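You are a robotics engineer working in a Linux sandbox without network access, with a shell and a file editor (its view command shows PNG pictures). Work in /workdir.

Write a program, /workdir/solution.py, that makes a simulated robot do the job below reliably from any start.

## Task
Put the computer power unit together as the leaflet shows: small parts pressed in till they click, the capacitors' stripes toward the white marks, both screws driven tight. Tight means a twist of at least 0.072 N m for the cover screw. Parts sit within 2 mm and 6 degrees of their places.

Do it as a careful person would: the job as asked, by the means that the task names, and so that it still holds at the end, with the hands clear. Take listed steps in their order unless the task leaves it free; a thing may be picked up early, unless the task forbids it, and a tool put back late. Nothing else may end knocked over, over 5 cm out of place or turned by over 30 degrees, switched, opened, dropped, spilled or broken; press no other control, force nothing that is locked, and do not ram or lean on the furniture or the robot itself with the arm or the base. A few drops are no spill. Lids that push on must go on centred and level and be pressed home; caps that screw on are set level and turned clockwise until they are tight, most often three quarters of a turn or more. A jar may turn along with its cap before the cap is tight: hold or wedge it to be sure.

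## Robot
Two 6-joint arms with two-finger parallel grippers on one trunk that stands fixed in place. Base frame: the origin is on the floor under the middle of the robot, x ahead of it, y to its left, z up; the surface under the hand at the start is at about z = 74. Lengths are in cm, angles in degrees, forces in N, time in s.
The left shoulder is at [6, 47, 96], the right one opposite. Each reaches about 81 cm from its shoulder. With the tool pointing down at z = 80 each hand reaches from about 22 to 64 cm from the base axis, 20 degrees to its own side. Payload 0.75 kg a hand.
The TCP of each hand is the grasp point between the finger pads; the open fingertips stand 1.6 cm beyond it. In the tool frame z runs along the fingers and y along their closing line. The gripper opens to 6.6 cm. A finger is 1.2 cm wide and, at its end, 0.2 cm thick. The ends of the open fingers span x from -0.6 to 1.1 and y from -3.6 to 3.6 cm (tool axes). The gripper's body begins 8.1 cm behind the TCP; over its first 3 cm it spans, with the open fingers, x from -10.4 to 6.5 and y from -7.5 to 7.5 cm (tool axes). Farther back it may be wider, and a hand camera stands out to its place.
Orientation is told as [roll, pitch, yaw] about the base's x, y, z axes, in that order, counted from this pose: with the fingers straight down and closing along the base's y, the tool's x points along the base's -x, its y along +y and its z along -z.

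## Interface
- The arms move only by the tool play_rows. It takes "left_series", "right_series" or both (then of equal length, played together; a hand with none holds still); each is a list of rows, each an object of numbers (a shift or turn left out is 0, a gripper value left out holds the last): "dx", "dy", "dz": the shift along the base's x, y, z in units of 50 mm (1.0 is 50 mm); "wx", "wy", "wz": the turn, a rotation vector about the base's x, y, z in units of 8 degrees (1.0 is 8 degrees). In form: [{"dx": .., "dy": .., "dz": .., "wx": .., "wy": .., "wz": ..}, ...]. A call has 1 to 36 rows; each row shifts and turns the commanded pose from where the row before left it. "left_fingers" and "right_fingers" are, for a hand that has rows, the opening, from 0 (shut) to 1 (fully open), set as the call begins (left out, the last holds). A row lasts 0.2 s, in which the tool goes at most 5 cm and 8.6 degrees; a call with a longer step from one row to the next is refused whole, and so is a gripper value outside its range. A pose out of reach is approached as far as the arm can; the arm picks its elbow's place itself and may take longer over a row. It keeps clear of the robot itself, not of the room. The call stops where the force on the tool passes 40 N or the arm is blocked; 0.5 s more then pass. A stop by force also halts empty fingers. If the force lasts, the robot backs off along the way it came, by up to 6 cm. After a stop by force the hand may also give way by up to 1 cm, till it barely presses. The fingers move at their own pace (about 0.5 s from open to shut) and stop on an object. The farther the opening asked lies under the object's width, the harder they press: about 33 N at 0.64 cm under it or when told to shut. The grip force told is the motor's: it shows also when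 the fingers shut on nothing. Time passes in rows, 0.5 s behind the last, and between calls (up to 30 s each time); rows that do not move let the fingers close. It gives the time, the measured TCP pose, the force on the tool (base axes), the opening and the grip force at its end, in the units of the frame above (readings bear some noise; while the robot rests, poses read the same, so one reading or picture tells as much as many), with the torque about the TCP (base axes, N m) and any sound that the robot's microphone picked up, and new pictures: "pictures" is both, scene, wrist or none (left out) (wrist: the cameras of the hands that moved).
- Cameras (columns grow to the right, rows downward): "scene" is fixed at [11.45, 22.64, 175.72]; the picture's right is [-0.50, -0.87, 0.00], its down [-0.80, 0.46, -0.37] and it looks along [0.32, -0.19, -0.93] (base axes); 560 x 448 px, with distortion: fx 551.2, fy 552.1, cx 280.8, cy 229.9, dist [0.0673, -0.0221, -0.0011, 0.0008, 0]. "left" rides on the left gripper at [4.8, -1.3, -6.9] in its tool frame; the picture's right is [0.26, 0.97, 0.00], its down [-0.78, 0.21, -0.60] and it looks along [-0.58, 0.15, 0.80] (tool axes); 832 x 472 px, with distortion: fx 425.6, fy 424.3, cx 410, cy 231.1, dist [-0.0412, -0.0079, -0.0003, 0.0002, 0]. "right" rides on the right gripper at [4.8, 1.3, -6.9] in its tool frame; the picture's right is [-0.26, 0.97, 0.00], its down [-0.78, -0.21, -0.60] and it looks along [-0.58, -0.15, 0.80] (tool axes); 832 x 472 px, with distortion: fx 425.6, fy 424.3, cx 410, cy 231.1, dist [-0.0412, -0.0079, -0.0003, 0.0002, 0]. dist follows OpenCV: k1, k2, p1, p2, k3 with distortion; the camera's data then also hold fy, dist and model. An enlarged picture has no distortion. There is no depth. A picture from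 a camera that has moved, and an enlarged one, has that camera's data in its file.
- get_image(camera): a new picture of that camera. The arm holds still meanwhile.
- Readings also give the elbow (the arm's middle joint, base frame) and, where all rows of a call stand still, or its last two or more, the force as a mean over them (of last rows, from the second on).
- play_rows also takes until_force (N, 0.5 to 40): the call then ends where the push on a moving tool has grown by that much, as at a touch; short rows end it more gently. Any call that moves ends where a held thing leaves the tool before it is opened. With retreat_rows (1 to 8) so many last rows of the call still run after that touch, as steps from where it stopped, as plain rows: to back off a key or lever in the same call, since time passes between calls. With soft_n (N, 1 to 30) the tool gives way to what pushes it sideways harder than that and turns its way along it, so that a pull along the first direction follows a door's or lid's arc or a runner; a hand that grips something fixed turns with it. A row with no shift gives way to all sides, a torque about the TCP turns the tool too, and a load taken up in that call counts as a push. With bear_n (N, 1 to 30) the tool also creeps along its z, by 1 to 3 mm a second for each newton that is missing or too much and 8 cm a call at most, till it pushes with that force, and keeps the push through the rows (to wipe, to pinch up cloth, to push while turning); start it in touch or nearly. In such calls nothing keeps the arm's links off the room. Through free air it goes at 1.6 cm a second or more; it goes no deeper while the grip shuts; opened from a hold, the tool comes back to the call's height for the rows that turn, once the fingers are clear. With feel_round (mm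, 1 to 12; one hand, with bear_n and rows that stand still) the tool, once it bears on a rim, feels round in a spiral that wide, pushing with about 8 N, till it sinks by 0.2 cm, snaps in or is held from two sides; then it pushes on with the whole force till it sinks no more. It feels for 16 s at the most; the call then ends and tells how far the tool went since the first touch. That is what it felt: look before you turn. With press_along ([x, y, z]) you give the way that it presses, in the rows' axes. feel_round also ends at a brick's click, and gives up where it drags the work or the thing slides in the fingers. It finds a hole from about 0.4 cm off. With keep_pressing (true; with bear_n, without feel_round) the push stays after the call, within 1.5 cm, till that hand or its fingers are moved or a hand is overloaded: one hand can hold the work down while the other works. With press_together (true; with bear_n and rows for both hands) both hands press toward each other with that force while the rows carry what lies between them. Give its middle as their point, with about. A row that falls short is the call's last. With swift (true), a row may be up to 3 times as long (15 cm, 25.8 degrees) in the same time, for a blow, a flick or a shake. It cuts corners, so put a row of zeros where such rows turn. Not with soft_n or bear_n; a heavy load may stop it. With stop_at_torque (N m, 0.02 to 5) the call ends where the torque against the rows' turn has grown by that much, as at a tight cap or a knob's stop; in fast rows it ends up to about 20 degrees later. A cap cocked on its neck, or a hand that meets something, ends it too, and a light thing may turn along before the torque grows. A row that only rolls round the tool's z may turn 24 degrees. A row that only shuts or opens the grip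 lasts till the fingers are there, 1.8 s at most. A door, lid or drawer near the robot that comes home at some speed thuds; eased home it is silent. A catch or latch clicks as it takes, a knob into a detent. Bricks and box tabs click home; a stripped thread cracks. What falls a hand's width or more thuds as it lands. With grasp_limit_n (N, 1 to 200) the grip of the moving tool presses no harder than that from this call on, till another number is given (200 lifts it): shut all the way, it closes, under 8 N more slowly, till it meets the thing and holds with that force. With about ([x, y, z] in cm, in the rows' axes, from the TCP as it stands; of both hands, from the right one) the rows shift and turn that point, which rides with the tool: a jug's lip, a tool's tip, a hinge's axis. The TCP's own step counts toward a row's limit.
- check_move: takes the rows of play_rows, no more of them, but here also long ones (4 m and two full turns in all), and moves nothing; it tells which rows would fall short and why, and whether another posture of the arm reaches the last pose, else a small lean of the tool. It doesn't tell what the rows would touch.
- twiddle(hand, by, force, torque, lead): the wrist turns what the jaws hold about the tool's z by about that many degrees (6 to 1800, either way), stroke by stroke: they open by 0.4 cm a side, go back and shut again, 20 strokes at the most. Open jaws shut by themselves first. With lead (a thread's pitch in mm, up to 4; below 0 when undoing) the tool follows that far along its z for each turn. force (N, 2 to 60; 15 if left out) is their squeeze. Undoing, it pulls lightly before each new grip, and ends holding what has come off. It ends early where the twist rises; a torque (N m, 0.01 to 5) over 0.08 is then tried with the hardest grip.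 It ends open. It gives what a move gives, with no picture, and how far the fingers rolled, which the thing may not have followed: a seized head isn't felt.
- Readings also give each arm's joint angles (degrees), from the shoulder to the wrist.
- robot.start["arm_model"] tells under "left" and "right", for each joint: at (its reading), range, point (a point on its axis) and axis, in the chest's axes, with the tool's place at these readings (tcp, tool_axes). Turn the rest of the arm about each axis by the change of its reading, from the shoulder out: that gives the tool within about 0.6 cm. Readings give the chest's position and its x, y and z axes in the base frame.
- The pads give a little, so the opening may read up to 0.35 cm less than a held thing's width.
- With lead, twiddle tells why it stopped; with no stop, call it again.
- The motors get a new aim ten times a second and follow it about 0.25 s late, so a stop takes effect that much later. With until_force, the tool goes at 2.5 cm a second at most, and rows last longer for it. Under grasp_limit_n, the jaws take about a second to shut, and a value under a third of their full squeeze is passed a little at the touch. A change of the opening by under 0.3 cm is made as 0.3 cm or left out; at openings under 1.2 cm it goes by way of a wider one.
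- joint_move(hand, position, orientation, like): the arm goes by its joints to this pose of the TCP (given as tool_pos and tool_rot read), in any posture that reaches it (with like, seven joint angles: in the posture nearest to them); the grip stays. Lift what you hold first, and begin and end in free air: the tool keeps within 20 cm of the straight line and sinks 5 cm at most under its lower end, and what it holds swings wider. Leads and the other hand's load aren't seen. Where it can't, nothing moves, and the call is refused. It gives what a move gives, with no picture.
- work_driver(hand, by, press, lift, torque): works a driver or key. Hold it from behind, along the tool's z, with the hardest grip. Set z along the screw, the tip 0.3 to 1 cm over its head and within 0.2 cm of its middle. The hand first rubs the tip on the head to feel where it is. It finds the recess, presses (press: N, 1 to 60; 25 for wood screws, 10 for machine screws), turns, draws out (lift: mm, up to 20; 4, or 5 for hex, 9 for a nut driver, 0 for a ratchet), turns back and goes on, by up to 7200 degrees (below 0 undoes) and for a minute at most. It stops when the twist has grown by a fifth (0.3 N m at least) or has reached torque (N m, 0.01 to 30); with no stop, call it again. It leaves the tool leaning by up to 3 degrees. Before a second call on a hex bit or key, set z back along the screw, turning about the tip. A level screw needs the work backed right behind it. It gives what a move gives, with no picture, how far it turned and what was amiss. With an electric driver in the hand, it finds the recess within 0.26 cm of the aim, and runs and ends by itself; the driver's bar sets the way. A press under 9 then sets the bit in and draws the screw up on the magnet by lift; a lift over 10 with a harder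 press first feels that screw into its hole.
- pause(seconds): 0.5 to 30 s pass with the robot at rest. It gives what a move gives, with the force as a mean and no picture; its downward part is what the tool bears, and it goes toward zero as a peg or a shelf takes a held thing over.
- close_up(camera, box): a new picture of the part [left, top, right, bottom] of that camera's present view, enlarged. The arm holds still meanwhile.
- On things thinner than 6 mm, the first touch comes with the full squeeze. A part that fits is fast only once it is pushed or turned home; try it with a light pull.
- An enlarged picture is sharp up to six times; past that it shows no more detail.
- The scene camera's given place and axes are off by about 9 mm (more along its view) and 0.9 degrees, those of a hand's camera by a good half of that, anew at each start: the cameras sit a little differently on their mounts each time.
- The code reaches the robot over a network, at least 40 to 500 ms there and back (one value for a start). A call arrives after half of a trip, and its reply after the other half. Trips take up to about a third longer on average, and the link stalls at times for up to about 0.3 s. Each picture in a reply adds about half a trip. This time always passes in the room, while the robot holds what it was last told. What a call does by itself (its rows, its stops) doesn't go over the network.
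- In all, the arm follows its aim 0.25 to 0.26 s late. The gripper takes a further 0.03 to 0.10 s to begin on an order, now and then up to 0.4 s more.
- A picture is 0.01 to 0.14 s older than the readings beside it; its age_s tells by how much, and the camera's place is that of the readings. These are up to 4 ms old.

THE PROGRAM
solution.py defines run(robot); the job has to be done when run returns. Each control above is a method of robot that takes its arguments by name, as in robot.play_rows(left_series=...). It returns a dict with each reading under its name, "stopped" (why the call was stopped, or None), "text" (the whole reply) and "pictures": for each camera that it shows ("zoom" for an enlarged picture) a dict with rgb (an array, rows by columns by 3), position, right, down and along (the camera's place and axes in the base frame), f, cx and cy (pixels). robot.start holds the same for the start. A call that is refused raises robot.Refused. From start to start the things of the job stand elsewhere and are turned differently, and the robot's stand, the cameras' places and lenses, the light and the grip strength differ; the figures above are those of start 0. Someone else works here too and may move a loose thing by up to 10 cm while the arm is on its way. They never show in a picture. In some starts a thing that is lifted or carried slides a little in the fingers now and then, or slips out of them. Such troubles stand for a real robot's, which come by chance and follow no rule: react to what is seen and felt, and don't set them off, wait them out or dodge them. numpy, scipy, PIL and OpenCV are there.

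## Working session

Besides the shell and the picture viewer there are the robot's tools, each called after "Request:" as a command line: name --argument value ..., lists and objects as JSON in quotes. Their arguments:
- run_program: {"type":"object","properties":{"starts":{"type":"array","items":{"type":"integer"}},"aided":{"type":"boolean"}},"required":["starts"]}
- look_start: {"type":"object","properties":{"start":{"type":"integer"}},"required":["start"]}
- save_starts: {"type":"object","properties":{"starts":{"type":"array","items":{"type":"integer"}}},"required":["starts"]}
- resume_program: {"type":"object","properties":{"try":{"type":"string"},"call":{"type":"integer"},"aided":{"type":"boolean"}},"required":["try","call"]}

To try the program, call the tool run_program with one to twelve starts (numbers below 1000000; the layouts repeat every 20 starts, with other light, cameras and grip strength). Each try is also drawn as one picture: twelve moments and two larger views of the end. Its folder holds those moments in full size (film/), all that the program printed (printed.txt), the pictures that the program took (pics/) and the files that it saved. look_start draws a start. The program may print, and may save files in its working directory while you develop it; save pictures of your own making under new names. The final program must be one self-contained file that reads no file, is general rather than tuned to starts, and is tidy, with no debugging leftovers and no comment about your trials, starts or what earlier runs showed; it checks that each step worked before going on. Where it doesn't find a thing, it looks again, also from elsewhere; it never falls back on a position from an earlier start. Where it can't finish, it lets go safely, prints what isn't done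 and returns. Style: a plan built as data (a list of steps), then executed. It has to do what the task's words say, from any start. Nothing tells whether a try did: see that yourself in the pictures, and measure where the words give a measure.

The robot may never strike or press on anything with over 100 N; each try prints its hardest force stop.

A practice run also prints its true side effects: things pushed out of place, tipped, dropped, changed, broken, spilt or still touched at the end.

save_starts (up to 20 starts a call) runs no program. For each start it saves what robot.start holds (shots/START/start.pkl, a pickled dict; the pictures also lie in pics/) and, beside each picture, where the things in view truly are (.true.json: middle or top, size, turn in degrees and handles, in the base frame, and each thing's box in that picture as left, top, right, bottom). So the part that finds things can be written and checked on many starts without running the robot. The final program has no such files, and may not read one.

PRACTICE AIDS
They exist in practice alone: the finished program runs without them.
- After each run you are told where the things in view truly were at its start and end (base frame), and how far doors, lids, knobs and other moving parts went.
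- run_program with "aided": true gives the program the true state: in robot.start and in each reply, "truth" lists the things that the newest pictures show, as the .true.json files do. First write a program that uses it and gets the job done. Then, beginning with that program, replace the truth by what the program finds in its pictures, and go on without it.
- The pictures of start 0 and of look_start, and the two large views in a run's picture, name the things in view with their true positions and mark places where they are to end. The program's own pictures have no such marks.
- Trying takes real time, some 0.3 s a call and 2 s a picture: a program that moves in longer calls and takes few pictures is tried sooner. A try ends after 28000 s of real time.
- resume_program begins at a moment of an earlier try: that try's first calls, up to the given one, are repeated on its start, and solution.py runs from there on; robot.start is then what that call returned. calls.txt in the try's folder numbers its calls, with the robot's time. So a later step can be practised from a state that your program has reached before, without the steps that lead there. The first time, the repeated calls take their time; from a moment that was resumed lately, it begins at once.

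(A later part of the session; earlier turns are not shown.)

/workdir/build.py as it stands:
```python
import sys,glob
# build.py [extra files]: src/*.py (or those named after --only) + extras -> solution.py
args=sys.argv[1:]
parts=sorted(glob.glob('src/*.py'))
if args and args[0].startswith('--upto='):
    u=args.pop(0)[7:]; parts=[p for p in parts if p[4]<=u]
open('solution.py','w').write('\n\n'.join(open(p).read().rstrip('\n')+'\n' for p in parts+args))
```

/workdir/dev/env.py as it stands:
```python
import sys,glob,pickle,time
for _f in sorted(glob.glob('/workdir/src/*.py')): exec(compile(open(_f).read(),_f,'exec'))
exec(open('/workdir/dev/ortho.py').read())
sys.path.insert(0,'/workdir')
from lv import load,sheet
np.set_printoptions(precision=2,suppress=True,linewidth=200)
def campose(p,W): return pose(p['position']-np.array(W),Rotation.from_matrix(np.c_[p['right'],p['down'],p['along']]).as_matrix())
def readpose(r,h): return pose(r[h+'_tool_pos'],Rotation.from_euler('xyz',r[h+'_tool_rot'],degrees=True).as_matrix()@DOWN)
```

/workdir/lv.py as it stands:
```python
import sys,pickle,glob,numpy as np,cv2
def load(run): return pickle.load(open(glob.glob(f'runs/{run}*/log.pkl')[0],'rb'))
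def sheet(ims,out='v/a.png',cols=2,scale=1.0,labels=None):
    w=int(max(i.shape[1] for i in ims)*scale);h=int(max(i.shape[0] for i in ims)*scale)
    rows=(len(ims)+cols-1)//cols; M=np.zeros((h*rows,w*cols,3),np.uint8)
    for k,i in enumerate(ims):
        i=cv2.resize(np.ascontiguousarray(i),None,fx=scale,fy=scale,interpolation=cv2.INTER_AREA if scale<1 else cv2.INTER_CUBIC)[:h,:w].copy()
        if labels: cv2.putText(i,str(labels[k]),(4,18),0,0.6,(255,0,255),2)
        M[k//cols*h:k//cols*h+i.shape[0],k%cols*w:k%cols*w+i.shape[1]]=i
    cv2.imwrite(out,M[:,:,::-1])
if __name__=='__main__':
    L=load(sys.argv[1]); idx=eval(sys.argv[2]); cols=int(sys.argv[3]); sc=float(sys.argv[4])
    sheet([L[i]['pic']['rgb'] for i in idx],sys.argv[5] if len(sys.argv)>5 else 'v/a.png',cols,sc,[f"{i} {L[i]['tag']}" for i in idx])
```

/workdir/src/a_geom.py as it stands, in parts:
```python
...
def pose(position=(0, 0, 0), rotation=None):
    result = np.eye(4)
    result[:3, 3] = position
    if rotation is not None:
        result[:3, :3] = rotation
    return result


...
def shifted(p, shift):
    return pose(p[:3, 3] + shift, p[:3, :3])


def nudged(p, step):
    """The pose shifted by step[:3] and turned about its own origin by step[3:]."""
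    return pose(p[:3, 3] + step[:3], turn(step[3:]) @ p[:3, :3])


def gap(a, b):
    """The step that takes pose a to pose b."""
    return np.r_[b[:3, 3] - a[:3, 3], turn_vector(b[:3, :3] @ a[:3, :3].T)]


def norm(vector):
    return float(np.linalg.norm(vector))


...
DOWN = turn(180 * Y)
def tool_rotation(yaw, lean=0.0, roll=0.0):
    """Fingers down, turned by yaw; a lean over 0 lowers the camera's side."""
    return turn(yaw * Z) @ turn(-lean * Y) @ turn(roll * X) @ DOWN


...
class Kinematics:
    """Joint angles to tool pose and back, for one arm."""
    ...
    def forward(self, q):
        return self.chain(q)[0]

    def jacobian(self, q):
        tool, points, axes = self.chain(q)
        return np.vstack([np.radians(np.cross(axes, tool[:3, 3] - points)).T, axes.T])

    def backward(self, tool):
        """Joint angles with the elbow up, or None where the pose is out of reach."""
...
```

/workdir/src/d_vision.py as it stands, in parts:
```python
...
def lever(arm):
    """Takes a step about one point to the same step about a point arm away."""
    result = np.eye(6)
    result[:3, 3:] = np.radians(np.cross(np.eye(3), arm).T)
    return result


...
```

```bash
cd /workdir
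cat > /tmp/t.py <<'E'
import json,glob,numpy as np
for s in range(20):
    T={}
    for f in glob.glob(f'shots/{s}/pics/*.true.json'):
        for t in json.load(open(f))['things']:
            if not any(np.allclose(t['centre'],u['centre']) for u in T.get(t['name'],[])): T.setdefault(t['name'],[]).append(t)
    b=np.array(T['brown work board'][0]['centre'][:2]); c=b+(1,0)
    r=lambda p:'%2.0f/%2.0f'%(np.hypot(p[0]-6,p[1]-47),np.hypot(p[0]-6,p[1]+47))
    rel=lambda n:' '.join('(%.0f,%.0f,%d)'%(*(np.array(t['centre'][:2])-b),t['yaw']) for t in T.get(n,[]))
    print(s,b,'A',r(c+(-4.83,6.45)),'B',r(c+(4.83,-6.45)),'case',r(c),'| cov',rel('supply cover'),'fan',rel('case fan'),'chk',rel('copper choke'),'cap',rel('capacitor'),'scr',rel('cover screw'))
E
python3 /tmp/t.py; cat > /tmp/t2.py <<'E'
exec(open('/workdir/dev/env.py').read())
kin=Kinematics((6,47,96),-1)
for run in ('008_start1','008_start5'):
    L=pickle.load(open(f'runs/{run}/log.pkl','rb'))[:60]; A=[];B=[]
    for l in L:
        r=l['read']; q=kin.backward(readpose(r,'left')); J=kin.jacobian(q)
        tau=np.degrees(J[:3]).T@np.array(r['left_mean force'])/100+J[3:].T@np.array(r['left_moment'])
        A.append(q-kin.backward(l['cmd']['left'])); B.append(tau)
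    A=np.array(A);B=np.array(B)
    print([ '%.2f(r%.2f)'%(np.polyfit(A[:,k],B[:,k],1)[0],np.corrcoef(A[:,k],B[:,k])[0,1]) for k in range(6)],B.mean(0),B.std(0),np.ptp(B,axis=0)/2)
E
python3 /tmp/t2.py
```

```text
0 [42.5  5.5] A 48/67 B 64/63 case 56/65 | cov (5,-23,69) fan (-7,32,164) chk (1,32,-58) cap (-10,-9,76) (10,36,-55) scr (-5,-10,-167) (-7,-25,155)
1 [32.5 10.5] A 38/68 B 54/60 case 46/64 | cov (6,-27,-81) fan (3,37,83) chk (11,33,-118) cap (-1,-14,-26) (5,26,93) scr (-9,16,138) (14,6,-18)
2 [37.5  0.5] A 49/61 B 65/55 case 57/58 | cov (5,-20,-90) fan (-10,35,-114) chk (-4,18,-54) cap (13,-1,-7) (-13,12,-16) scr (-12,-24,-151) (13,5,-16)
3 [42.5  0.5] A 52/63 B 68/59 case 60/61 | cov (4,-29,-96) fan (12,34,23) chk (-1,38,163) cap (-10,-10,2) (-3,20,6) scr (-14,-20,155) (-7,-25,-47)
4 [42.5  5.5] A 48/67 B 64/63 case 56/65 | cov (4,-20,78) fan (10,37,115) chk (-12,12,154) cap (2,35,-24) (13,-3,176) scr (-13,-15,-125) (-13,-1,71)
5 [47.5  0.5] A 55/66 B 71/63 case 63/64 | cov (5,-23,-78) fan (3,33,-121) chk (-9,6,-46) cap (-5,32,-177) (-12,1,126) scr (-12,10,67) (-4,-11,-112)
6 [37.5  0.5] A 49/61 B 65/55 case 57/58 | cov (5,-20,-90) fan (10,34,-138) chk (-6,32,-83) cap (6,10,-108) (13,-3,-45) scr (-12,-17,-104) (-8,10,-167)
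7 [37.5  0.5] A 49/61 B 65/55 case 57/58 | cov (6,-21,88) fan (-5,37,116) chk (4,31,78) cap (13,0,128) (-11,-8,-51) scr (-7,-25,-160)
8 [47.5  0.5] A 55/66 B 71/63 case 63/64 | cov (5,-29,-8) fan (12,25,-94) chk (-13,-2,-50) cap (1,36,141) (-10,-6,120) scr (-10,-3,144) (-7,11,-148)
9 [47.5  0.5] A 55/66 B 71/63 case 63/64 | cov (7,-26,-90) fan (4,34,-159) chk (-4,29,142) cap (-14,34,161) (-3,21,-12) scr (-6,-28,-56) (-13,-4,-161)
10 [42.5  5.5] A 48/67 B 64/63 case 56/65 | cov (5,-20,-90) fan (-9,33,67) chk (13,28,145) cap (-9,-10,-128) (13,-6,-39) scr (-10,5,115) (-5,-15,-28)
11 [37.5 10.5] A 41/70 B 57/63 case 49/66 | cov (5,-20,-90) fan (14,29,3) chk (4,34,-170) cap (-11,32,83) (9,36,-99) scr (-8,6,60) (-2,-29,143)
12 [47.5  0.5] A 55/66 B 71/63 case 63/64 | cov (5,-20,-90) fan (5,37,86) chk (-10,6,85) cap (-3,34,72) (-12,0,13) scr (-12,-24,-102)
13 [37.5  0.5] A 49/61 B 65/55 case 57/58 | cov (5,-20,-90) fan (-3,36,103) chk (4,35,-150) cap (0,31,-62) (-12,2,-95) scr (-11,-3,168)
14 [32.5  5.5] A 42/63 B 58/56 case 50/59 | cov (5,-28,70) fan (2,38,-110) chk (-2,28,-151) cap (-9,6,134) (-10,1,139) scr (12,-1,-98) (-11,-7,-158)
15 [42.5  0.5] A 52/63 B 68/59 case 60/61 | cov (1,-18,83) fan (13,32,-9) chk (-6,22,108) cap (0,29,163) (11,1,153) scr (-13,20,-61) (-13,-14,-153)
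16 [37.5  5.5] A 45/65 B 61/59 case 53/62 | cov (5,-27,-118) fan (13,28,-164) chk (-3,24,-91) cap (-11,-16,51) (-6,29,85) scr (-10,-21,-163) (-10,-8,-163)
17 [47.5  0.5] A 55/66 B 71/63 case 63/64 | cov (5,-20,-90) fan (13,34,128) chk (-3,30,158) cap (13,8,35) (5,32,-31) scr (-13,-22,-108) (-2,-29,-36)
18 [47.5  0.5] A 55/66 B 71/63 case 63/64 | cov (5,-20,-90) fan (-10,32,94) chk (4,33,-117) cap (-12,-2,162) (-7,11,118) scr (-4,-12,-23) (-6,-22,-11)
19 [42.5  0.5] A 52/63 B 68/59 case 60/61 | cov (5,-23,115) fan (8,28,-172) chk (-12,8,53) cap (0,36,-68) (-4,32,40) scr (-1,10,-123) (-13,-22,-139)
['0.70(r0.70)', '0.41(r0.27)', '4.30(r0.73)', '0.17(r0.22)', '1.25(r0.30)', '0.13(r0.36)'] [0.01 0.5  0.37 0.02 0.05 0.02] [0.17 0.41 1.25 0.1  0.73 0.06] [0.36 0.95 2.8  0.28 1.83 0.16]
['1.09(r0.71)', '0.37(r0.24)', '3.90(r0.54)', '0.26(r0.43)', '2.32(r0.47)', '0.04(r0.13)'] [ 0.07  0.49 -0.04  0.03 -0.15  0.01] [0.24 0.51 1.52 0.1  0.93 0.05] [0.55 1.29 2.98 0.25 2.05 0.16]
```

```bash
cd /workdir
cat > src/e_arm.py <<'E'
# ---------------------------------------------------------------- arms

SIDES = {'left': 1, 'right': -1}
FULL_OPENING = 6.6
ROW_SHIFT, ROW_TURN = 5.0, 8.0
FRICTION_BAND = np.array([0.35, 0.6, 0.3, 0.25, 0.25, 0.3])
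GRAVITY_SAG = np.array([0.0, 0.0, -0.9, 0.0, 0.3, 0.0])
STIFFNESS = np.array([0.75, 4.6, 4.0, 0.175, 0.65, 0.18])


class Motors:
    """Drives an arm by its joint readings.

    A joint moves only once its command is ahead of it by its friction band. That
    lead is tracked, and is added to each move in the way that the joint has to go.
    """

    def __init__(self, robot, side):
        self.robot, self.side = robot, side
        self.kinematics = Kinematics((6.0, 47.0 * SIDES[side], 96.0), -SIDES[side])
        self.band, self.lead = FRICTION_BAND.copy(), np.zeros(6)
        self.read(robot.start)

    def read(self, reply):
        side = self.side
        tool = pose(reply[side + '_tool_pos'], Rotation.from_euler('xyz', reply[side + '_tool_rot'], True).as_matrix() @ DOWN)
        self.reply, self.reading = reply, tool
        self.joints = self.kinematics.backward(tool)
        self.opening = reply[side + '_gripper_width']
        self.force = np.array(reply.get(side + '_mean force', reply[side + '_force']))
        self.moment = np.array(reply[side + '_moment'])

    def play(self, commands, **options):
        """Lead the command through these joint angles; tells whether every row was played."""
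        tools = [self.kinematics.forward(q + GRAVITY_SAG) for q in [self.joints + self.lead, *commands]]
        rows = []
        for start, end in zip(tools, tools[1:]):
            step = gap(start, end) / np.repeat([ROW_SHIFT, ROW_TURN], 3)
            count = int(max(norm(step[:3]), norm(step[3:])) / 0.95) + 1
            rows += [dict(zip(('dx', 'dy', 'dz', 'wx', 'wy', 'wz'), (step / count).tolist()))] * count
        for first in range(0, len(rows), 36):
            self.read(self.robot.play_rows(**{self.side + '_series': rows[first:first + 36]}, **options))
            if self.reply['stopped']:
                self.lead = np.zeros(6)
                return False
        self.lead = commands[-1] - self.joints
        return True

    def follow(self, path, **options):
        """Move through free air along these joint angles."""
        before, old_lead = self.joints, self.lead
        commands, lead = [], self.lead
        for start, end in zip([before, *path], path):
            lead = np.where(np.abs(end - start) > 0.02, np.sign(end - start) * self.band, lead)
            commands.append(end + lead)
        if not self.play(commands + commands[-1:], **options):
            return False
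        way = np.sign(lead)
        went, short = (self.joints - before) * way, (path[-1] - self.joints) * way
        if len(path) == 1:
            reversed_ = way * old_lead < 0
            stuck = (went < 0.03) & (short > 0.04)
            self.band += np.where(stuck, 0.03, np.where(reversed_, np.clip(0.3 * short, -0.06, 0.06), 0))
            self.band = np.clip(self.band, 0.3 * FRICTION_BAND, 2 * FRICTION_BAND)
        self.lead = np.where(went > 0.05, way * self.band, np.clip(self.lead, -self.band, self.band))
        return True
E
cat > dev/x1.py <<'E'
import pickle
np.set_printoptions(precision=2,suppress=True,linewidth=200)
def travel(m,T,**k):
    a,b=m.joints,m.kinematics.backward(T); n=int(max(abs(b-a).max()/5,3))
    m.follow([a+(b-a)*(1-math.cos(math.pi*(i+1)/n))/2 for i in range(n)],**k)
def run(robot):
    one=abs(robot.start['left_tool_pos'][0]-31.78)<0.2
    rng=np.random.default_rng(0); log=[]; press=[]
    r=Motors(robot,'right'); travel(r,pose((28,-48,110),tool_rotation(0)))
    m=Motors(robot,'left'); kin=m.kinematics
    for T in (pose((30,25,92),tool_rotation(20,0)),pose((50,3,92),tool_rotation(-40,28)),pose((40,20,92),tool_rotation(40,45))):
        travel(m,T); E=[]
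        for k in range(10):
            G=nudged(T,rng.uniform(-1,1,6)*[.5,.5,.5,1,1,1]); q=kin.backward(G); e=[]
            for it in range(5):
                b=(m.joints.copy(),m.lead.copy(),m.band.copy()); m.follow([q]); log.append((b,q,m.joints.copy())); g=gap(m.reading,G); e.append((norm(g[:3]),norm(g[3:])))
            E.append(e)
        E=np.array(E); print('pos',np.median(E[...,0],0),E[...,0].max(0),'rot',np.median(E[...,1],0),'band',m.band)
    W=np.array([32.5,10.5,75.2] if one else [47.5,0.5,75.2])
    for yaw,lean in ((0,0),(-40,35),(40,35)):
        R=tool_rotation(yaw,lean); tip=W+((-11,6,0) if one else (-11,21.5,0))+(0,0,0)
        at=lambda z: pose(tip+(0,0,z)-R@(0.3,0,1.6),R)
        travel(m,at(14),left_fingers=0); travel(m,at(3)); 
        for z in (2,1,0.6,0.3,0,-0.3): 
            m.follow([kin.backward(at(z))])
        q0=m.joints.copy(); f0=m.force.copy(); l0=m.lead.copy(); T0=m.reading
        J=kin.jacobian(q0); J=lever(T0[:3,:3]@(0.3,0,1.6))@J
        for F in (0,5,10,15,20,25,10,0):
            d=np.degrees(J[:3]).T@(0,0,-F)/100/STIFFNESS
            ok=m.play([q0+l0+d]*3); press.append((q0,l0,d,m.joints.copy(),m.force.copy(),m.moment.copy()))
            print(F,ok,'asked',d,'moved',m.joints-q0,'tip',(lever(T0[:3,:3]@(0.3,0,1.6))@gap(T0,m.reading)),'force',m.force-f0,m.moment)
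        m.follow([kin.backward(at(z)) for z in (1,3,6,10,14)])
    print(m.reply['text'])
    pickle.dump((log,press),open('log.pkl','wb'))
E
python3 build.py dev/x1.py
```

```text
(no output)
```

Request:
run_program --starts '[1]'

```text
start 1: the program ran to its end; ended at 222 s after 205 calls; force stops 0; side effects: none; picture: runs/009_start1/film.png
truly, at the start (base frame, cm): supply board middle [38.5, 27.6, 78.6], turned -90.0 degrees; case fan middle [35.8, 47.6, 79.2], turned 83.0 degrees; supply cover middle [38.6, -16.2, 79.8], turned -81.0 degrees; ceramic fuse middle [21.0, 27.5, 76.3], turned -90.0 degrees; copper choke middle [43.1, 43.4, 75.8], turned -118.0 degrees; control card middle [21.0, 37.0, 77.8], turned -90.0 degrees; capacitor middle [31.9, -3.6, 76.3], turned -26.0 degrees; capacitor middle [37.4, 37.0, 76.3], turned 93.0 degrees; cover screw middle [23.8, 26.3, 75.5], turned 138.0 degrees; cover screw middle [47.0, 16.2, 75.5], turned -18.0 degrees; cross screwdriver middle [23.8, -20.9, 85.4], turned -114.0 degrees; steel supply case middle [33.5, 10.4, 79.3], turned -90.0 degrees; brown work board middle [32.5, 10.5, 78.3], turned -90.0 degrees; power unit leaflet middle [63.6, 7.0, 87.3], turned -91.0 degrees
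truly, at the end (base frame, cm): supply board middle [38.5, 27.6, 78.6], turned -90.0 degrees; case fan middle [35.8, 47.6, 79.2], turned 83.0 degrees; supply cover middle [38.6, -16.2, 79.8], turned -81.0 degrees; ceramic fuse middle [21.0, 27.5, 76.3], turned -90.0 degrees; copper choke middle [43.1, 43.4, 75.8], turned -118.0 degrees; control card middle [21.0, 37.0, 77.8], turned -90.0 degrees; capacitor middle [31.9, -3.6, 76.3], turned -26.0 degrees; capacitor middle [37.4, 37.0, 76.3], turned 93.0 degrees; cover screw middle [23.8, 26.3, 75.5], turned 138.0 degrees; cover screw middle [47.0, 16.2, 75.5], turned -18.0 degrees; steel supply case middle [33.5, 10.3, 79.3], turned -90.0 degrees; brown work board middle [32.5, 10.5, 78.3], turned -90.0 degrees; cross screwdriver middle [23.8, -20.9, 85.4], turned -115.0 degrees; power unit leaflet middle [63.6, 7.0, 87.3], turned -91.0 degrees; replacement battery middle [41.5, -63.5, 74.9], turned 2.0 degrees
5 -7.64] [-0.01  0.19 -0.01]
0 True asked [0. 0. 0. 0. 0. 0.] moved [-0.12 -0.71 -0.94 -5.6   2.09  0.28] tip [ 1.02 -1.36  1.54 -1.02 -4.69 -3.68] force [-1.98  1.24 -8.82] [-0.02  0.12 -0.04]
0 True asked [0. 0. 0. 0. 0. 0.] moved [-0.   -0.02  0.06 -0.14 -0.07  0.12] tip [ 0.   -0.01  0.   -0.07 -0.02 -0.07] force [-0.7  -0.77 -0.38] [-0.07  0.05 -0.11]
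5 True asked [ 0.    0.39  0.23  2.19 -0.77 -0.01] moved [ 0.   -0.03  0.03 -0.11 -0.06  0.08] tip [ 0.   -0.02  0.01 -0.07 -0.02 -0.07] force [ 0.1 -2.  -0.7] [-0.11  0.03 -0.11]
10 True asked [ 0.    0.77  0.47  4.38 -1.53 -0.02] moved [ 0.02 -0.02  0.02 -0.09 -0.05  0.08] tip [-0.01 -0.03  0.01 -0.07 -0.02 -0.07] force [-0.3 -1.3  0.1] [-0.1   0.03 -0.11]
15 True asked [ 0.    1.16  0.7   6.57 -2.3  -0.03] moved [ 0.03  0.05 -0.03 -0.11 -0.06  0.12] tip [-0.01 -0.05 -0.02 -0.07 -0.02 -0.07] force [-1.  -1.9 -0.4] [-0.07  0.06 -0.08]
20 True asked [ 0.    1.54  0.94  8.77 -3.06 -0.04] moved [ 0.04  0.07 -0.05 -0.1  -0.05  0.11] tip [-0.01 -0.06 -0.02 -0.07 -0.02 -0.07] force [-1.  -2.1 -0.4] [-0.05  0.06 -0.13]
25 True asked [ 0.    1.93  1.17 10.96 -3.83 -0.04] moved [ 0.04  0.08 -0.07 -0.09 -0.04  0.09] tip [-0.01 -0.07 -0.02 -0.07 -0.02 -0.07] force [-0.8 -2.2 -0.1] [-0.05  0.01 -0.09]
10 True asked [ 0.    0.77  0.47  4.38 -1.53 -0.02] moved [ 0.28  0.01 -0.31 -6.84  1.54  0.09] tip [ 1.15 -1.21  1.33  1.19 -4.76 -5.19] force [-2.99 -3.14 -5.  ] [-0.14  0.15  0.02]
0 True asked [0. 0. 0. 0. 0. 0.] moved [ -0.39  -0.07  -1.13 -11.61   2.37  -0.37] tip [ 2.4  -2.27  2.55  1.59 -8.16 -8.34] force [-1.33 -6.26 -8.44] [ 0.    0.15 -0.08]
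time: 222.3
left_tool_pos: [25.47, 13.88, 82.28]
left_tool_rot: [-5.3, -45.7, 24.8]
left_force: [-0.5, 9.0, 3.9]
left_moment: [-0.2, 0.15, -0.11]
left_gripper_width: 0.0
left_finger_force: 25.4
left_joint angles: [81.2, 27.8, 0.0, 113.9, -54.1, 61.3, 140.8]
left_elbow: [8.89, 28.02, 119.77]
left hand out of reach, approached as far as the arm can: row 4 (row 4: the arm would meet the robot's body; short by 0.9 cm and 4.0 degrees)
right_tool_pos: [27.86, -48.24, 110.72]
right_tool_rot: [0.9, -0.6, -0.1]
right_force: [-0.2, 0.5, -0.2]
right_moment: [-0.02, 0.01, -0.02]
right_gripper_width: 6.6
right_finger_force: 0.0
right_joint angles: [-4.1, -26.1, 0.0, 106.2, 0.9, 99.3, -3.9]
right_elbow: [-1.8, -46.42, 125.6]
left joints allow a turn about the tool's z of: [0.0, -30.0]
chest position: [0.02, -0.0, 96.01]
chest axes: [[1.0, 0.0, 0.0], [0.0, 1.0, 0.0], [0.0, 0.0, 1.0]]
```

```bash
cd /workdir && head -20 runs/009_start1/printed.txt | cut -c1-220; tail -30 runs/009_start1/calls.txt | cut -c1-200 | head -8
```

```text
pos [0.15 0.09 0.09 0.12 0.1 ] [0.23 0.16 0.15 0.25 0.36] rot [0.37 0.39 0.22 0.28 0.31] band [0.33 0.49 0.39 0.18 0.08 0.23]
pos [0.28 0.1  0.15 0.14 0.19] [0.69 0.19 0.62 0.34 0.32] rot [0.38 0.23 0.4  0.38 0.28] band [0.28 0.85 0.43 0.14 0.07 0.33]
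pos [0.14 0.1  0.14 0.13 0.11] [0.28 0.32 0.35 0.23 0.18] rot [0.22 0.3  0.26 0.32 0.29] band [0.33 0.7  0.3  0.08 0.16 0.18]
0 True asked [0. 0. 0. 0. 0. 0.] moved [0. 0. 0. 0. 0. 0.] tip [0. 0. 0. 0. 0. 0.] force [ 1.11 -0.5   0.32] [-0.08 -0.07  0.06]
5 True asked [ 0.    0.37  0.21 -0.04 -0.01 -0.  ] moved [ 0.01  0.01 -0.02  0.    0.01  0.01] tip [ 0.   -0.01  0.    0.    0.    0.  ] force [ 0.9 -1.   0.5] [-0.07 -0.09  0.  ]
10 True asked [ 0.    0.74  0.43 -0.09 -0.02 -0.  ] moved [ 0.01  0.01 -0.02  0.    0.01  0.01] tip [ 0.   -0.01  0.    0.    0.    0.  ] force [ 1.  -0.6  0.6] [-0.09 -0.06  0.06]
15 True asked [ 0.    1.12  0.64 -0.13 -0.03 -0.  ] moved [ 0.01  0.01 -0.02  0.    0.01  0.01] tip [ 0.   -0.01  0.    0.    0.    0.  ] force [ 2.4 -1.3  0.4] [-0.08 -0.1   0.01]
20 True asked [ 0.    1.49  0.85 -0.18 -0.04 -0.  ] moved [ 0.01  0.01 -0.02  0.    0.01  0.01] tip [ 0.   -0.01  0.    0.    0.    0.  ] force [0.9 0.  0.7] [-0.06 -0.08  0.02]
25 True asked [ 0.    1.86  1.07 -0.22 -0.05 -0.  ] moved [ 0.01  0.01 -0.02  0.    0.01  0.01] tip [ 0.   -0.01  0.    0.    0.    0.  ] force [ 1.7 -0.5 -0.2] [-0.08 -0.07  0.01]
10 True asked [ 0.    0.74  0.43 -0.09 -0.02 -0.  ] moved [-0.02 -0.05 -0.   -0.23 -0.13 -0.03] tip [ 0.09 -0.03  0.03 -0.1  -0.2  -0.2 ] force [ 2.64 -0.95 -8.57] [ 0.05  0.1  -0.01]
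0 True asked [0. 0. 0. 0. 0. 0.] moved [-0.03 -0.06 -0.8   0.02 -0.26 -0.05] tip [ 0.36 -0.67  0.28 -1.   -0.51 -0.  ] force [  3.62  -2.38 -14.43] [-0.11 -0.04 -0.04]
0 True asked [0. 0. 0. 0. 0. 0.] moved [ 0.02  0.01  0.03 -0.07  0.01  0.09] tip [-0.01  0.01 -0.01  0.    0.    0.  ] force [0.18 1.2  0.13] [ 0.04 -0.04  0.03]
5 True asked [ 0.    0.37  0.29  1.01 -0.66  0.  ] moved [ 0.01  0.02  0.05 -0.16  0.02  0.18] tip [-0.01  0.02 -0.02  0.    0.    0.  ] force [ 0.   1.7 -0.1] [ 0.07 -0.06  0.  ]
10 True asked [ 0.    0.74  0.59  2.01 -1.32  0.01] moved [ 0.03  0.03  0.08 -0.22  0.03  0.27] tip [-0.02  0.03 -0.03  0.    0.    0.  ] force [0.2 0.9 0.1] [ 0.06 -0.04 -0.02]
15 True asked [ 0.    1.11  0.88  3.02 -1.99  0.01] moved [ 0.03  0.03  0.08 -0.22  0.03  0.27] tip [-0.02  0.03 -0.03  0.    0.    0.  ] force [ 0.1  1.2 -0.3] [ 0.06 -0.06 -0.02]
20 True asked [ 0.    1.48  1.18  4.03 -2.65  0.01] moved [ 0.03 -0.01  0.14 -0.29  0.04  0.34] tip [-0.03  0.06 -0.03  0.    0.    0.  ] force [-0.5  1.4 -0.6] [ 0.03 -0.05  0.  ]
25 True asked [ 0.    1.85  1.47  5.04 -3.31  0.01] moved [-0.05 -0.03  0.14 -0.22 -0.11  0.12] tip [-0.03  0.07 -0.04  0.07  0.08 -0.1 ] force [ 0.7  1.8 -0.1] [ 0.04 -0.05  0.04]
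10 True asked [ 0.    0.74  0.59  2.01 -1.32  0.01] moved [ 0.03 -0.35 -0.06 -3.54  0.88  0.56] tip [ 0.34 -0.51  0.59 -0.22 -2.24 -2.36] force [-1.9   1.45 -7.64] [-0.01  0.19 -0.01]
0 True asked [0. 0. 0. 0. 0. 0.] moved [-0.12 -0.71 -0.94 -5.6   2.09  0.28] tip [ 1.02 -1.36  1.54 -1.02 -4.69 -3.68] force [-1.98  1.24 -8.82] [-0.02  0.12 -0.04]
0 True asked [0. 0. 0. 0. 0. 0.] moved [-0.   -0.02  0.06 -0.14 -0.07  0.12] tip [ 0.   -0.01  0.   -0.07 -0.02 -0.07] force [-0.7  -0.77 -0.38] [-0.07  0.05 -0.11]
176 193.9 s play_rows
177 194.7 s play_rows
178 195.5 s play_rows
179 196.3 s play_rows
180 197.4 s play_rows
181 198.2 s play_rows
182 199.0 s play_rows
183 199.8 s play_rows
```

View /workdir/runs/009_start1/film.png

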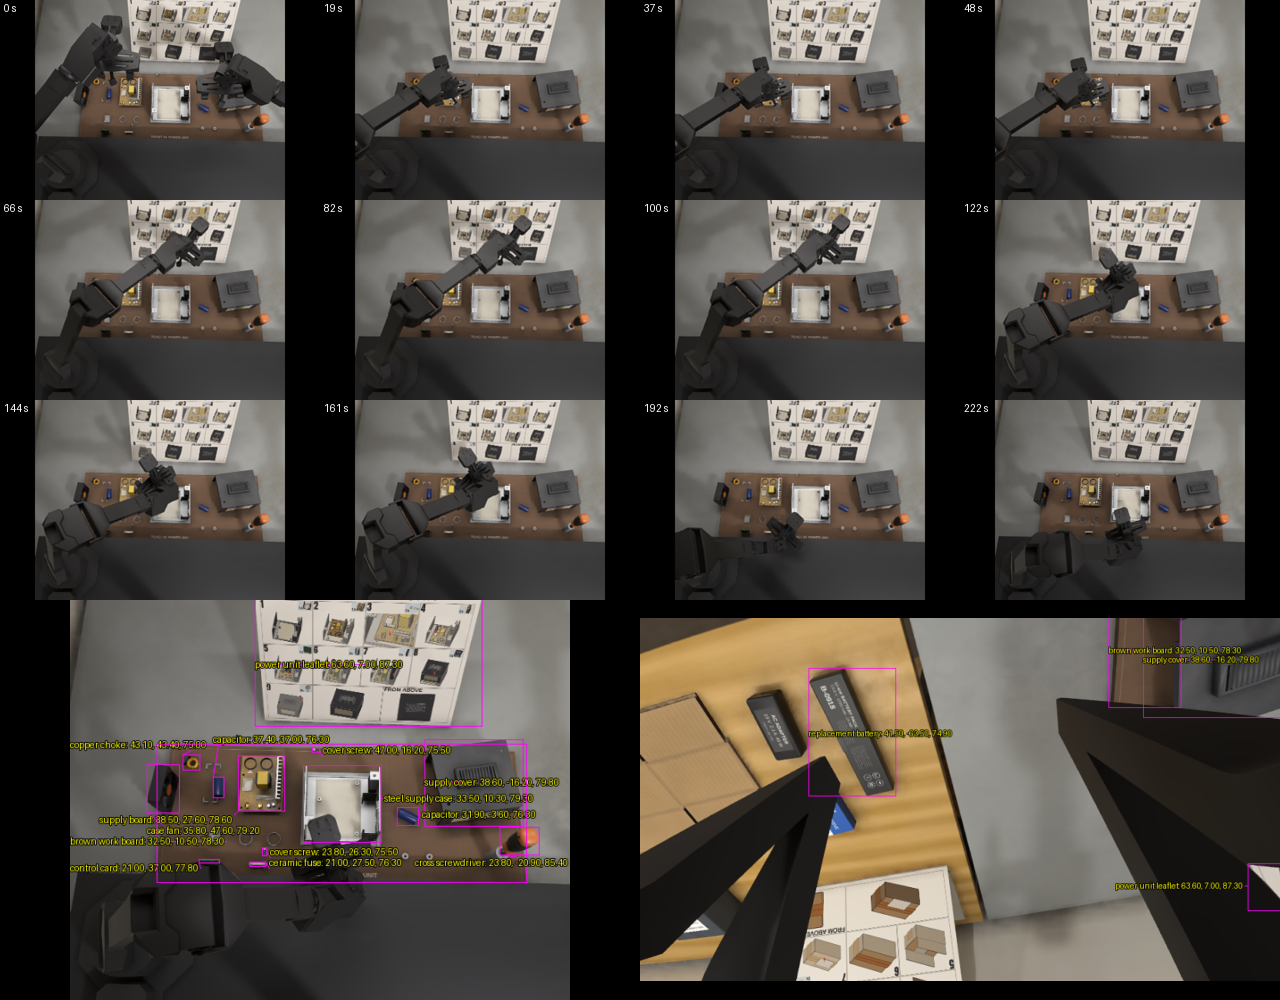

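```bash
cd /workdir && python3 - <<'E'
import pickle,numpy as np
np.set_printoptions(precision=2,suppress=True,linewidth=200)
log,press=pickle.load(open('runs/009_start1/log.pkl','rb'))
for k in list(range(5,15))+list(range(55,65)):
    (q0,lead,band),q,q1=log[k]; e=q-q0; nl=np.where(abs(e)>0.02,np.sign(e)*band,lead)
    print(k%5,'want',e,'dcmd',e+nl-lead,'moved',q1-q0)
print([p[0] for p in press[::8]])
E
```

```text
0 want [ 0.45  0.03 -0.72 -1.5   2.98 -0.93] dcmd [ 1.24  1.05 -1.45 -1.5   3.48 -0.93] moved [ 0.58  0.19 -0.79 -1.48  3.67 -1.12]
1 want [-0.13 -0.16  0.07 -0.02 -0.68  0.2 ] dcmd [-0.84 -1.09  0.76 -0.02 -1.06  0.81] moved [-0.17 -0.12 -0.02 -0.15 -0.85  0.31]
2 want [ 0.04 -0.05  0.1   0.13  0.16 -0.12] dcmd [ 0.72 -0.05  0.1   0.44  0.45 -0.66] moved [ 0.11 -0.2   0.09  0.3   0.25 -0.03]
3 want [-0.08  0.15  0.   -0.17 -0.08 -0.09] dcmd [-0.72  1.11  0.   -0.38 -0.31 -0.09] moved [-0.26  0.01  0.38 -0.05 -0.52 -0.34]
4 want [ 0.19  0.14 -0.37 -0.12  0.44  0.25] dcmd [ 0.72  0.14 -1.12 -0.12  0.59  0.85] moved [ 0.28  0.25 -0.3  -0.26  0.49  0.5 ]
0 want [-0.22  0.28 -0.96  1.49 -0.5   0.09] dcmd [-0.69  0.28 -0.96  1.77 -0.65  0.09] moved [-0.03  0.35 -1.17  1.6  -0.36  0.55]
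1 want [-0.19 -0.07  0.21 -0.11 -0.15 -0.46] dcmd [-0.19 -1.08  1.   -0.33 -0.15 -0.94] moved [-0.34 -0.22  0.37 -0.19 -0.46 -0.96]
2 want [ 0.15  0.15 -0.16  0.07  0.31  0.5 ] dcmd [ 0.69  1.08 -0.85  0.24  0.55  0.86] moved [ 0.05  0.34 -0.36  0.27  0.82  0.43]
3 want [ 0.1  -0.19  0.19 -0.2  -0.5   0.07] dcmd [ 0.1  -1.    0.77 -0.35 -0.65  0.07] moved [ 0.2   0.02 -0.04 -0.3  -0.11  0.14]
4 want [-0.1  -0.21  0.24  0.1  -0.39 -0.06] dcmd [-0.7  -0.21  0.24  0.25 -0.39 -0.47] moved [-0.04 -0.38  0.26  0.02 -0.55 -0.15]
0 want [-0.59 -1.79  2.72  1.17 -1.07 -0.47] dcmd [-0.59 -1.86  2.72  1.17 -1.07 -0.47] moved [-0.68 -0.99  2.34  1.33 -0.6  -0.5 ]
1 want [ 0.09 -0.8   0.38 -0.15 -0.47  0.03] dcmd [ 0.69 -0.8   0.38 -0.3  -0.47  0.41] moved [ 0.1  -0.89  0.56 -0.26 -0.75  0.22]
2 want [-0.01  0.09 -0.18  0.1   0.28 -0.19] dcmd [-0.01  1.08 -0.99  0.25  0.43 -0.46] moved [ 0.05 -0.02 -0.17 -0.02  0.2   0.04]
3 want [-0.06  0.12 -0.01  0.12  0.08 -0.24] dcmd [-0.6   0.12 -0.01  0.12  0.08 -0.24] moved [-0.19  0.08 -0.14  0.7   0.29 -0.8 ]
4 want [ 0.14  0.04  0.12 -0.58 -0.21  0.56] dcmd [ 0.65  0.04  0.94 -0.79 -0.41  0.89] moved [ 0.04 -0.02  0.82 -0.7  -0.93  0.44]
0 want [ 0.08  0.64 -2.13 -0.41  2.03  0.3 ] dcmd [ 0.08  0.64 -2.82 -0.41  2.18  0.3 ] moved [ 0.19  0.03 -1.86 -0.74  1.92  0.47]
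1 want [-0.12  0.61 -0.27  0.33  0.12 -0.18] dcmd [-0.69  0.61 -0.27  0.48  0.12 -0.58] moved [-0.05  0.92 -0.99  0.53  0.62 -0.38]
2 want [-0.07 -0.31  0.73 -0.2  -0.51  0.21] dcmd [-0.07 -1.41  1.54 -0.35 -0.73  0.49] moved [-0.06  0.02  0.56 -0.47 -0.42  0.63]
3 want [-0.01 -0.33  0.17  0.27 -0.08 -0.43] dcmd [-0.01 -0.33  0.17  0.42 -0.08 -0.61] moved [-0.02 -0.17  0.38  0.36 -0.05 -0.15]
4 want [ 0.01 -0.16 -0.21 -0.1  -0.03 -0.28] dcmd [ 0.01 -0.16 -1.13 -0.25 -0.03 -0.28] moved [-0.04 -0.09 -0.6   0.01 -0.11 -0.78]
[array([ 62.65,  22.93, 122.06,  -0.  ,  35.02,  62.95]), array([ 74.95,   8.95, 144.3 , -99.82,  22.02, 129.54]), array([ 77.75,  21.79, 125.63, -66.43,  47.03, 142.61])]
```

```bash
cd /workdir && cat > dev/x2.py <<'E'
import pickle
np.set_printoptions(precision=2,suppress=True,linewidth=200)
def travel(m,T,**k):
    a,b=m.joints,m.kinematics.backward(T); n=int(max(abs(b-a).max()/5,3))
    m.follow([a+(b-a)*(1-math.cos(math.pi*(i+1)/n))/2 for i in range(n)],**k)
def run(robot):
    r=Motors(robot,'right'); travel(r,pose((28,-48,110),tool_rotation(0)))
    m=Motors(robot,'left'); kin=m.kinematics
    travel(m,pose((36,22,92),tool_rotation(0,10))); log={}
    for name,row,n in (('pre',dict(dz=-0.1),2),('z',dict(dz=-0.006),30),('wz',dict(wz=0.0125),20),('tiny',dict(dz=-0.00002),8),('z2',dict(dz=-0.04),15)):
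        out=[]
        for k in range(n):
            q=m.joints; T=m.reading; m.read(robot.play_rows(left_series=[row,{},{}])); out.append(np.r_[gap(T,m.reading),m.joints-q])
        log[name]=np.array(out)
    pickle.dump(log,open('log.pkl','wb'))
    def ok(T):
        up=shifted(T,(0,0,0)); g=gap(m.reading,T); 
        t=robot.check_move(left_series=[dict(zip(('dx','dy','dz','wx','wy','wz'),map(float,np.r_[g[:3]/5,g[3:]/8])))])['text']
        return t
    print(ok(pose((21.5,16.5,76.8),tool_rotation(0)))); print(ok(pose((30,16.5,76.8),tool_rotation(0))))
    for yaw,lean in ((0,0),(-90,0),(0,20),(0,45)):
        for y in (5,16,27,37,45):
            print(yaw,lean,y,[int('short' not in ok(pose((x,y,77),tool_rotation(yaw,lean))).split('\n')[0] ) for x in (18,20,22,24,26,28,31,34,37)])
E
python3 build.py dev/x2.py
```

```text
(no output)
```

Request:
run_program --starts '[1]'

```text
start 1: the program ran to its end; ended at 112 s after 259 calls; force stops 0; side effects: none; picture: runs/010_start1/film.png
truly, at the start (base frame, cm): supply board middle [38.5, 27.6, 78.6], turned -90.0 degrees; case fan middle [35.8, 47.6, 79.2], turned 83.0 degrees; supply cover middle [38.6, -16.2, 79.8], turned -81.0 degrees; ceramic fuse middle [21.0, 27.5, 76.3], turned -90.0 degrees; copper choke middle [43.1, 43.4, 75.8], turned -118.0 degrees; control card middle [21.0, 37.0, 77.8], turned -90.0 degrees; capacitor middle [31.9, -3.6, 76.3], turned -26.0 degrees; capacitor middle [37.4, 37.0, 76.3], turned 93.0 degrees; cover screw middle [23.8, 26.3, 75.5], turned 138.0 degrees; cover screw middle [47.0, 16.2, 75.5], turned -18.0 degrees; cross screwdriver middle [23.8, -20.9, 85.4], turned -114.0 degrees; steel supply case middle [33.5, 10.4, 79.3],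 turned -90.0 degrees; brown work board middle [32.5, 10.5, 78.3], turned -90.0 degrees; power unit leaflet middle [63.6, 7.0, 87.3], turned -91.0 degrees
truly, at the end (base frame, cm): supply board middle [38.5, 27.6, 78.6], turned -90.0 degrees; case fan middle [35.8, 47.6, 79.2], turned 83.0 degrees; supply cover middle [38.6, -16.2, 79.8], turned -81.0 degrees; ceramic fuse middle [21.0, 27.5, 76.3], turned -90.0 degrees; copper choke middle [43.1, 43.4, 75.8], turned -118.0 degrees; control card middle [21.0, 37.0, 77.8], turned -90.0 degrees; capacitor middle [31.9, -3.6, 76.3], turned -26.0 degrees; capacitor middle [37.4, 37.0, 76.3], turned 93.0 degrees; cover screw middle [23.8, 26.3, 75.5], turned 138.0 degrees; cover screw middle [47.0, 16.2, 75.5], turned -18.0 degrees; steel supply case middle [33.5, 10.4, 79.3], turned -90.0 degrees; brown work board middle [32.5, 10.5, 78.3], turned -90.0 degrees; power unit leaflet middle [63.6, 7.0, 87.3], turned -91.0 degrees; cross screwdriver middle [23.8, -20.9, 85.4], turned -114.0 degrees; replacement battery middle [41.5, -63.5, 74.9], turned 2.0 degrees
every row is in reach
every row is in reach
0 0 5 [0, 0, 1, 1, 1, 1, 1, 1, 1]
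0 0 16 [0, 0, 1, 1, 1, 1, 1, 1, 1]
0 0 27 [0, 0, 1, 1, 1, 1, 1, 1, 1]
0 0 37 [0, 0, 1, 1, 1, 1, 1, 1, 1]
0 0 45 [0, 0, 0, 1, 1, 1, 1, 1, 1]
-90 0 5 [0, 0, 0, 1, 1, 1, 1, 1, 1]
-90 0 16 [0, 0, 0, 1, 1, 1, 1, 1, 1]
-90 0 27 [0, 0, 0, 1, 1, 1, 1, 1, 1]
-90 0 37 [0, 0, 0, 1, 1, 1, 1, 1, 1]
-90 0 45 [0, 0, 0, 0, 1, 1, 1, 1, 1]
0 20 5 [0, 0, 0, 0, 0, 1, 1, 1, 1]
0 20 16 [0, 0, 0, 0, 0, 1, 1, 1, 1]
0 20 27 [0, 0, 0, 0, 0, 1, 1, 1, 1]
0 20 37 [0, 0, 0, 0, 0, 1, 1, 1, 1]
0 20 45 [0, 0, 0, 0, 0, 1, 0, 0, 1]
0 45 5 [0, 0, 0, 0, 0, 0, 1, 1, 1]
0 45 16 [0, 0, 0, 0, 0, 1, 1, 1, 1]
0 45 27 [0, 0, 0, 0, 0, 1, 1, 1, 1]
0 45 37 [0, 0, 0, 0, 0, 0, 0, 0, 0]
0 45 45 [0, 0, 0, 0, 0, 0, 0, 0, 0]
```

```bash
cd /workdir && python3 - <<'E'
import pickle,numpy as np
np.set_printoptions(precision=2,suppress=True,linewidth=200)
log=pickle.load(open('runs/010_start1/log.pkl','rb'))
for k,v in log.items(): print(k); print(v[:22 if k=='z' else 10])
E
```

```text
pre
[[ 0.03 -0.07 -0.36 -0.1  -0.2  -0.02  0.08  0.32  0.36 -0.18 -0.87  0.27]
 [ 0.03 -0.04 -0.46  0.    0.    0.    0.01  0.5   0.31 -0.09 -0.8   0.16]]
z
[[-0.02  0.01 -0.02  0.    0.1   0.   -0.03  0.02  0.    0.09  0.04 -0.08]
 [-0.03 -0.01 -0.03  0.    0.    0.    0.04  0.    0.06 -0.01 -0.06  0.06]
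 [-0.02  0.    0.01  0.1  -0.    0.02  0.06  0.01 -0.03 -0.09  0.11  0.11]
 [-0.04  0.   -0.09  0.    0.1   0.    0.01  0.07  0.09  0.07 -0.09 -0.02]
 [ 0.03 -0.04 -0.02 -0.   -0.1  -0.    0.05  0.06 -0.03 -0.1  -0.09  0.11]
 [-0.02  0.01 -0.02  0.    0.    0.    0.01 -0.02  0.07 -0.01 -0.05  0.02]
 [ 0.    0.   -0.01  0.   -0.   -0.1  -0.01  0.    0.02  0.01 -0.03 -0.11]
 [ 0.02  0.01 -0.01  0.    0.    0.   -0.03  0.02 -0.01  0.   -0.02 -0.03]
 [ 0.03 -0.04 -0.07 -0.1  -0.1   0.08  0.02  0.08  0.06 -0.04 -0.26  0.16]
 [-0.02  0.01 -0.02  0.    0.1  -0.1  -0.03  0.01  0.01  0.11  0.02 -0.19]
 [-0.01  0.01 -0.03  0.1  -0.    0.02  0.04  0.04  0.   -0.09  0.03  0.1 ]
 [ 0.02 -0.01 -0.02  0.    0.    0.   -0.01  0.05 -0.03 -0.   -0.02 -0.01]
 [-0.06  0.02 -0.06  0.    0.    0.    0.04 -0.04  0.19 -0.02 -0.14  0.07]
 [-0.02  0.01 -0.02  0.    0.1   0.   -0.03  0.02  0.    0.09  0.04 -0.08]
 [ 0.02 -0.03 -0.01 -0.   -0.1  -0.    0.05  0.03 -0.01 -0.1  -0.08  0.11]
 [-0.01  0.01 -0.02  0.    0.    0.   -0.   -0.    0.05 -0.01 -0.05  0.01]
 [-0.02  0.01 -0.08  0.1   0.1   0.02  0.01  0.12  0.   -0.01  0.03  0.03]
 [ 0.03 -0.03 -0.04 -0.1  -0.1  -0.02 -0.    0.03  0.06 -0.02 -0.23  0.02]
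 [-0.01  0.   -0.03  0.    0.1   0.   -0.03  0.05 -0.02  0.09  0.03 -0.08]
 [ 0.    0.02 -0.05  0.    0.    0.   -0.02  0.02  0.08 -0.01 -0.1  -0.01]
 [ 0.01 -0.02 -0.05 -0.   -0.1  -0.    0.05  0.05  0.06 -0.11 -0.16  0.13]
 [ 0.02 -0.05 -0.01 -0.1   0.   -0.02 -0.    0.05 -0.05  0.08 -0.08 -0.05]]
wz
[[ 0.    0.01  0.    0.    0.    0.   -0.01 -0.01  0.02  0.   -0.01 -0.01]
 [-0.01  0.   -0.01  0.    0.    0.    0.01 -0.    0.03 -0.   -0.02  0.02]
 [ 0.    0.01 -0.01  0.    0.1   0.   -0.05  0.03 -0.04  0.1   0.07 -0.11]
 [-0.01  0.   -0.01  0.    0.    0.5   0.04  0.03 -0.02 -0.08  0.06  0.58]
 [-0.01  0.01 -0.02  0.    0.    0.   -0.   -0.    0.05 -0.01 -0.05  0.01]
 [-0.01  0.01 -0.01  0.    0.    0.   -0.   -0.01  0.04 -0.   -0.03  0.  ]
 [ 0.    0.01 -0.01  0.    0.    0.   -0.01 -0.    0.02 -0.   -0.02 -0.01]
 [-0.01  0.   -0.01  0.    0.    0.    0.01 -0.    0.03 -0.   -0.02  0.02]
 [-0.04  0.04 -0.02  0.1   0.1   0.32  0.02  0.02 -0.   -0.03  0.16  0.34]
 [ 0.    0.    0.   -0.    0.1   0.   -0.04  0.03 -0.06  0.1   0.09 -0.1 ]]
tiny
[[-0.01  0.   -0.01  0.    0.    0.    0.01 -0.    0.03 -0.   -0.02  0.02]
 [ 0.    0.    0.    0.    0.    0.    0.    0.    0.    0.    0.    0.  ]
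 [ 0.    0.   -0.01  0.    0.    0.    0.    0.01  0.01 -0.   -0.02  0.  ]
 [-0.01  0.   -0.01  0.    0.    0.    0.01 -0.    0.03 -0.   -0.02  0.02]
 [ 0.    0.   -0.01  0.    0.    0.    0.    0.01  0.01 -0.   -0.02  0.  ]
 [ 0.    0.    0.   -0.   -0.    0.1   0.01  0.01 -0.01 -0.01  0.02  0.11]
 [ 0.    0.   -0.01  0.    0.    0.    0.    0.01  0.01 -0.   -0.02  0.  ]
 [ 0.    0.    0.    0.    0.    0.    0.    0.    0.    0.    0.    0.  ]]
z2
[[ 0.09 -0.12  0.   -0.29 -0.21  0.05  0.01  0.06 -0.06  0.03 -0.34  0.09]
 [ 0.01  0.   -0.14  0.1   0.   -0.08  0.02  0.18  0.05 -0.1  -0.17  0.01]
 [ 0.   -0.05 -0.15 -0.19 -0.11  0.17  0.03  0.1   0.2  -0.01 -0.49  0.27]
 [ 0.03 -0.01 -0.18 -0.1  -0.   -0.02 -0.06  0.19  0.14  0.05 -0.41 -0.05]
 [-0.02  0.   -0.2   0.    0.    0.    0.02  0.18  0.19 -0.05 -0.36  0.1 ]
 [ 0.    0.01 -0.25  0.1   0.1  -0.08 -0.02  0.31  0.1  -0.02 -0.28 -0.05]
 [-0.02 -0.01 -0.15  0.    0.    0.    0.03  0.14  0.13 -0.04 -0.27  0.09]
 [-0.01  0.02 -0.21  0.    0.    0.   -0.01  0.18  0.21 -0.05 -0.39  0.07]
 [-0.01  0.   -0.18 -0.1  -0.1  -0.02  0.01  0.11  0.27 -0.07 -0.51  0.1 ]
 [ 0.02 -0.01 -0.19  0.    0.    0.   -0.01  0.24  0.09 -0.04 -0.32  0.06]]
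```

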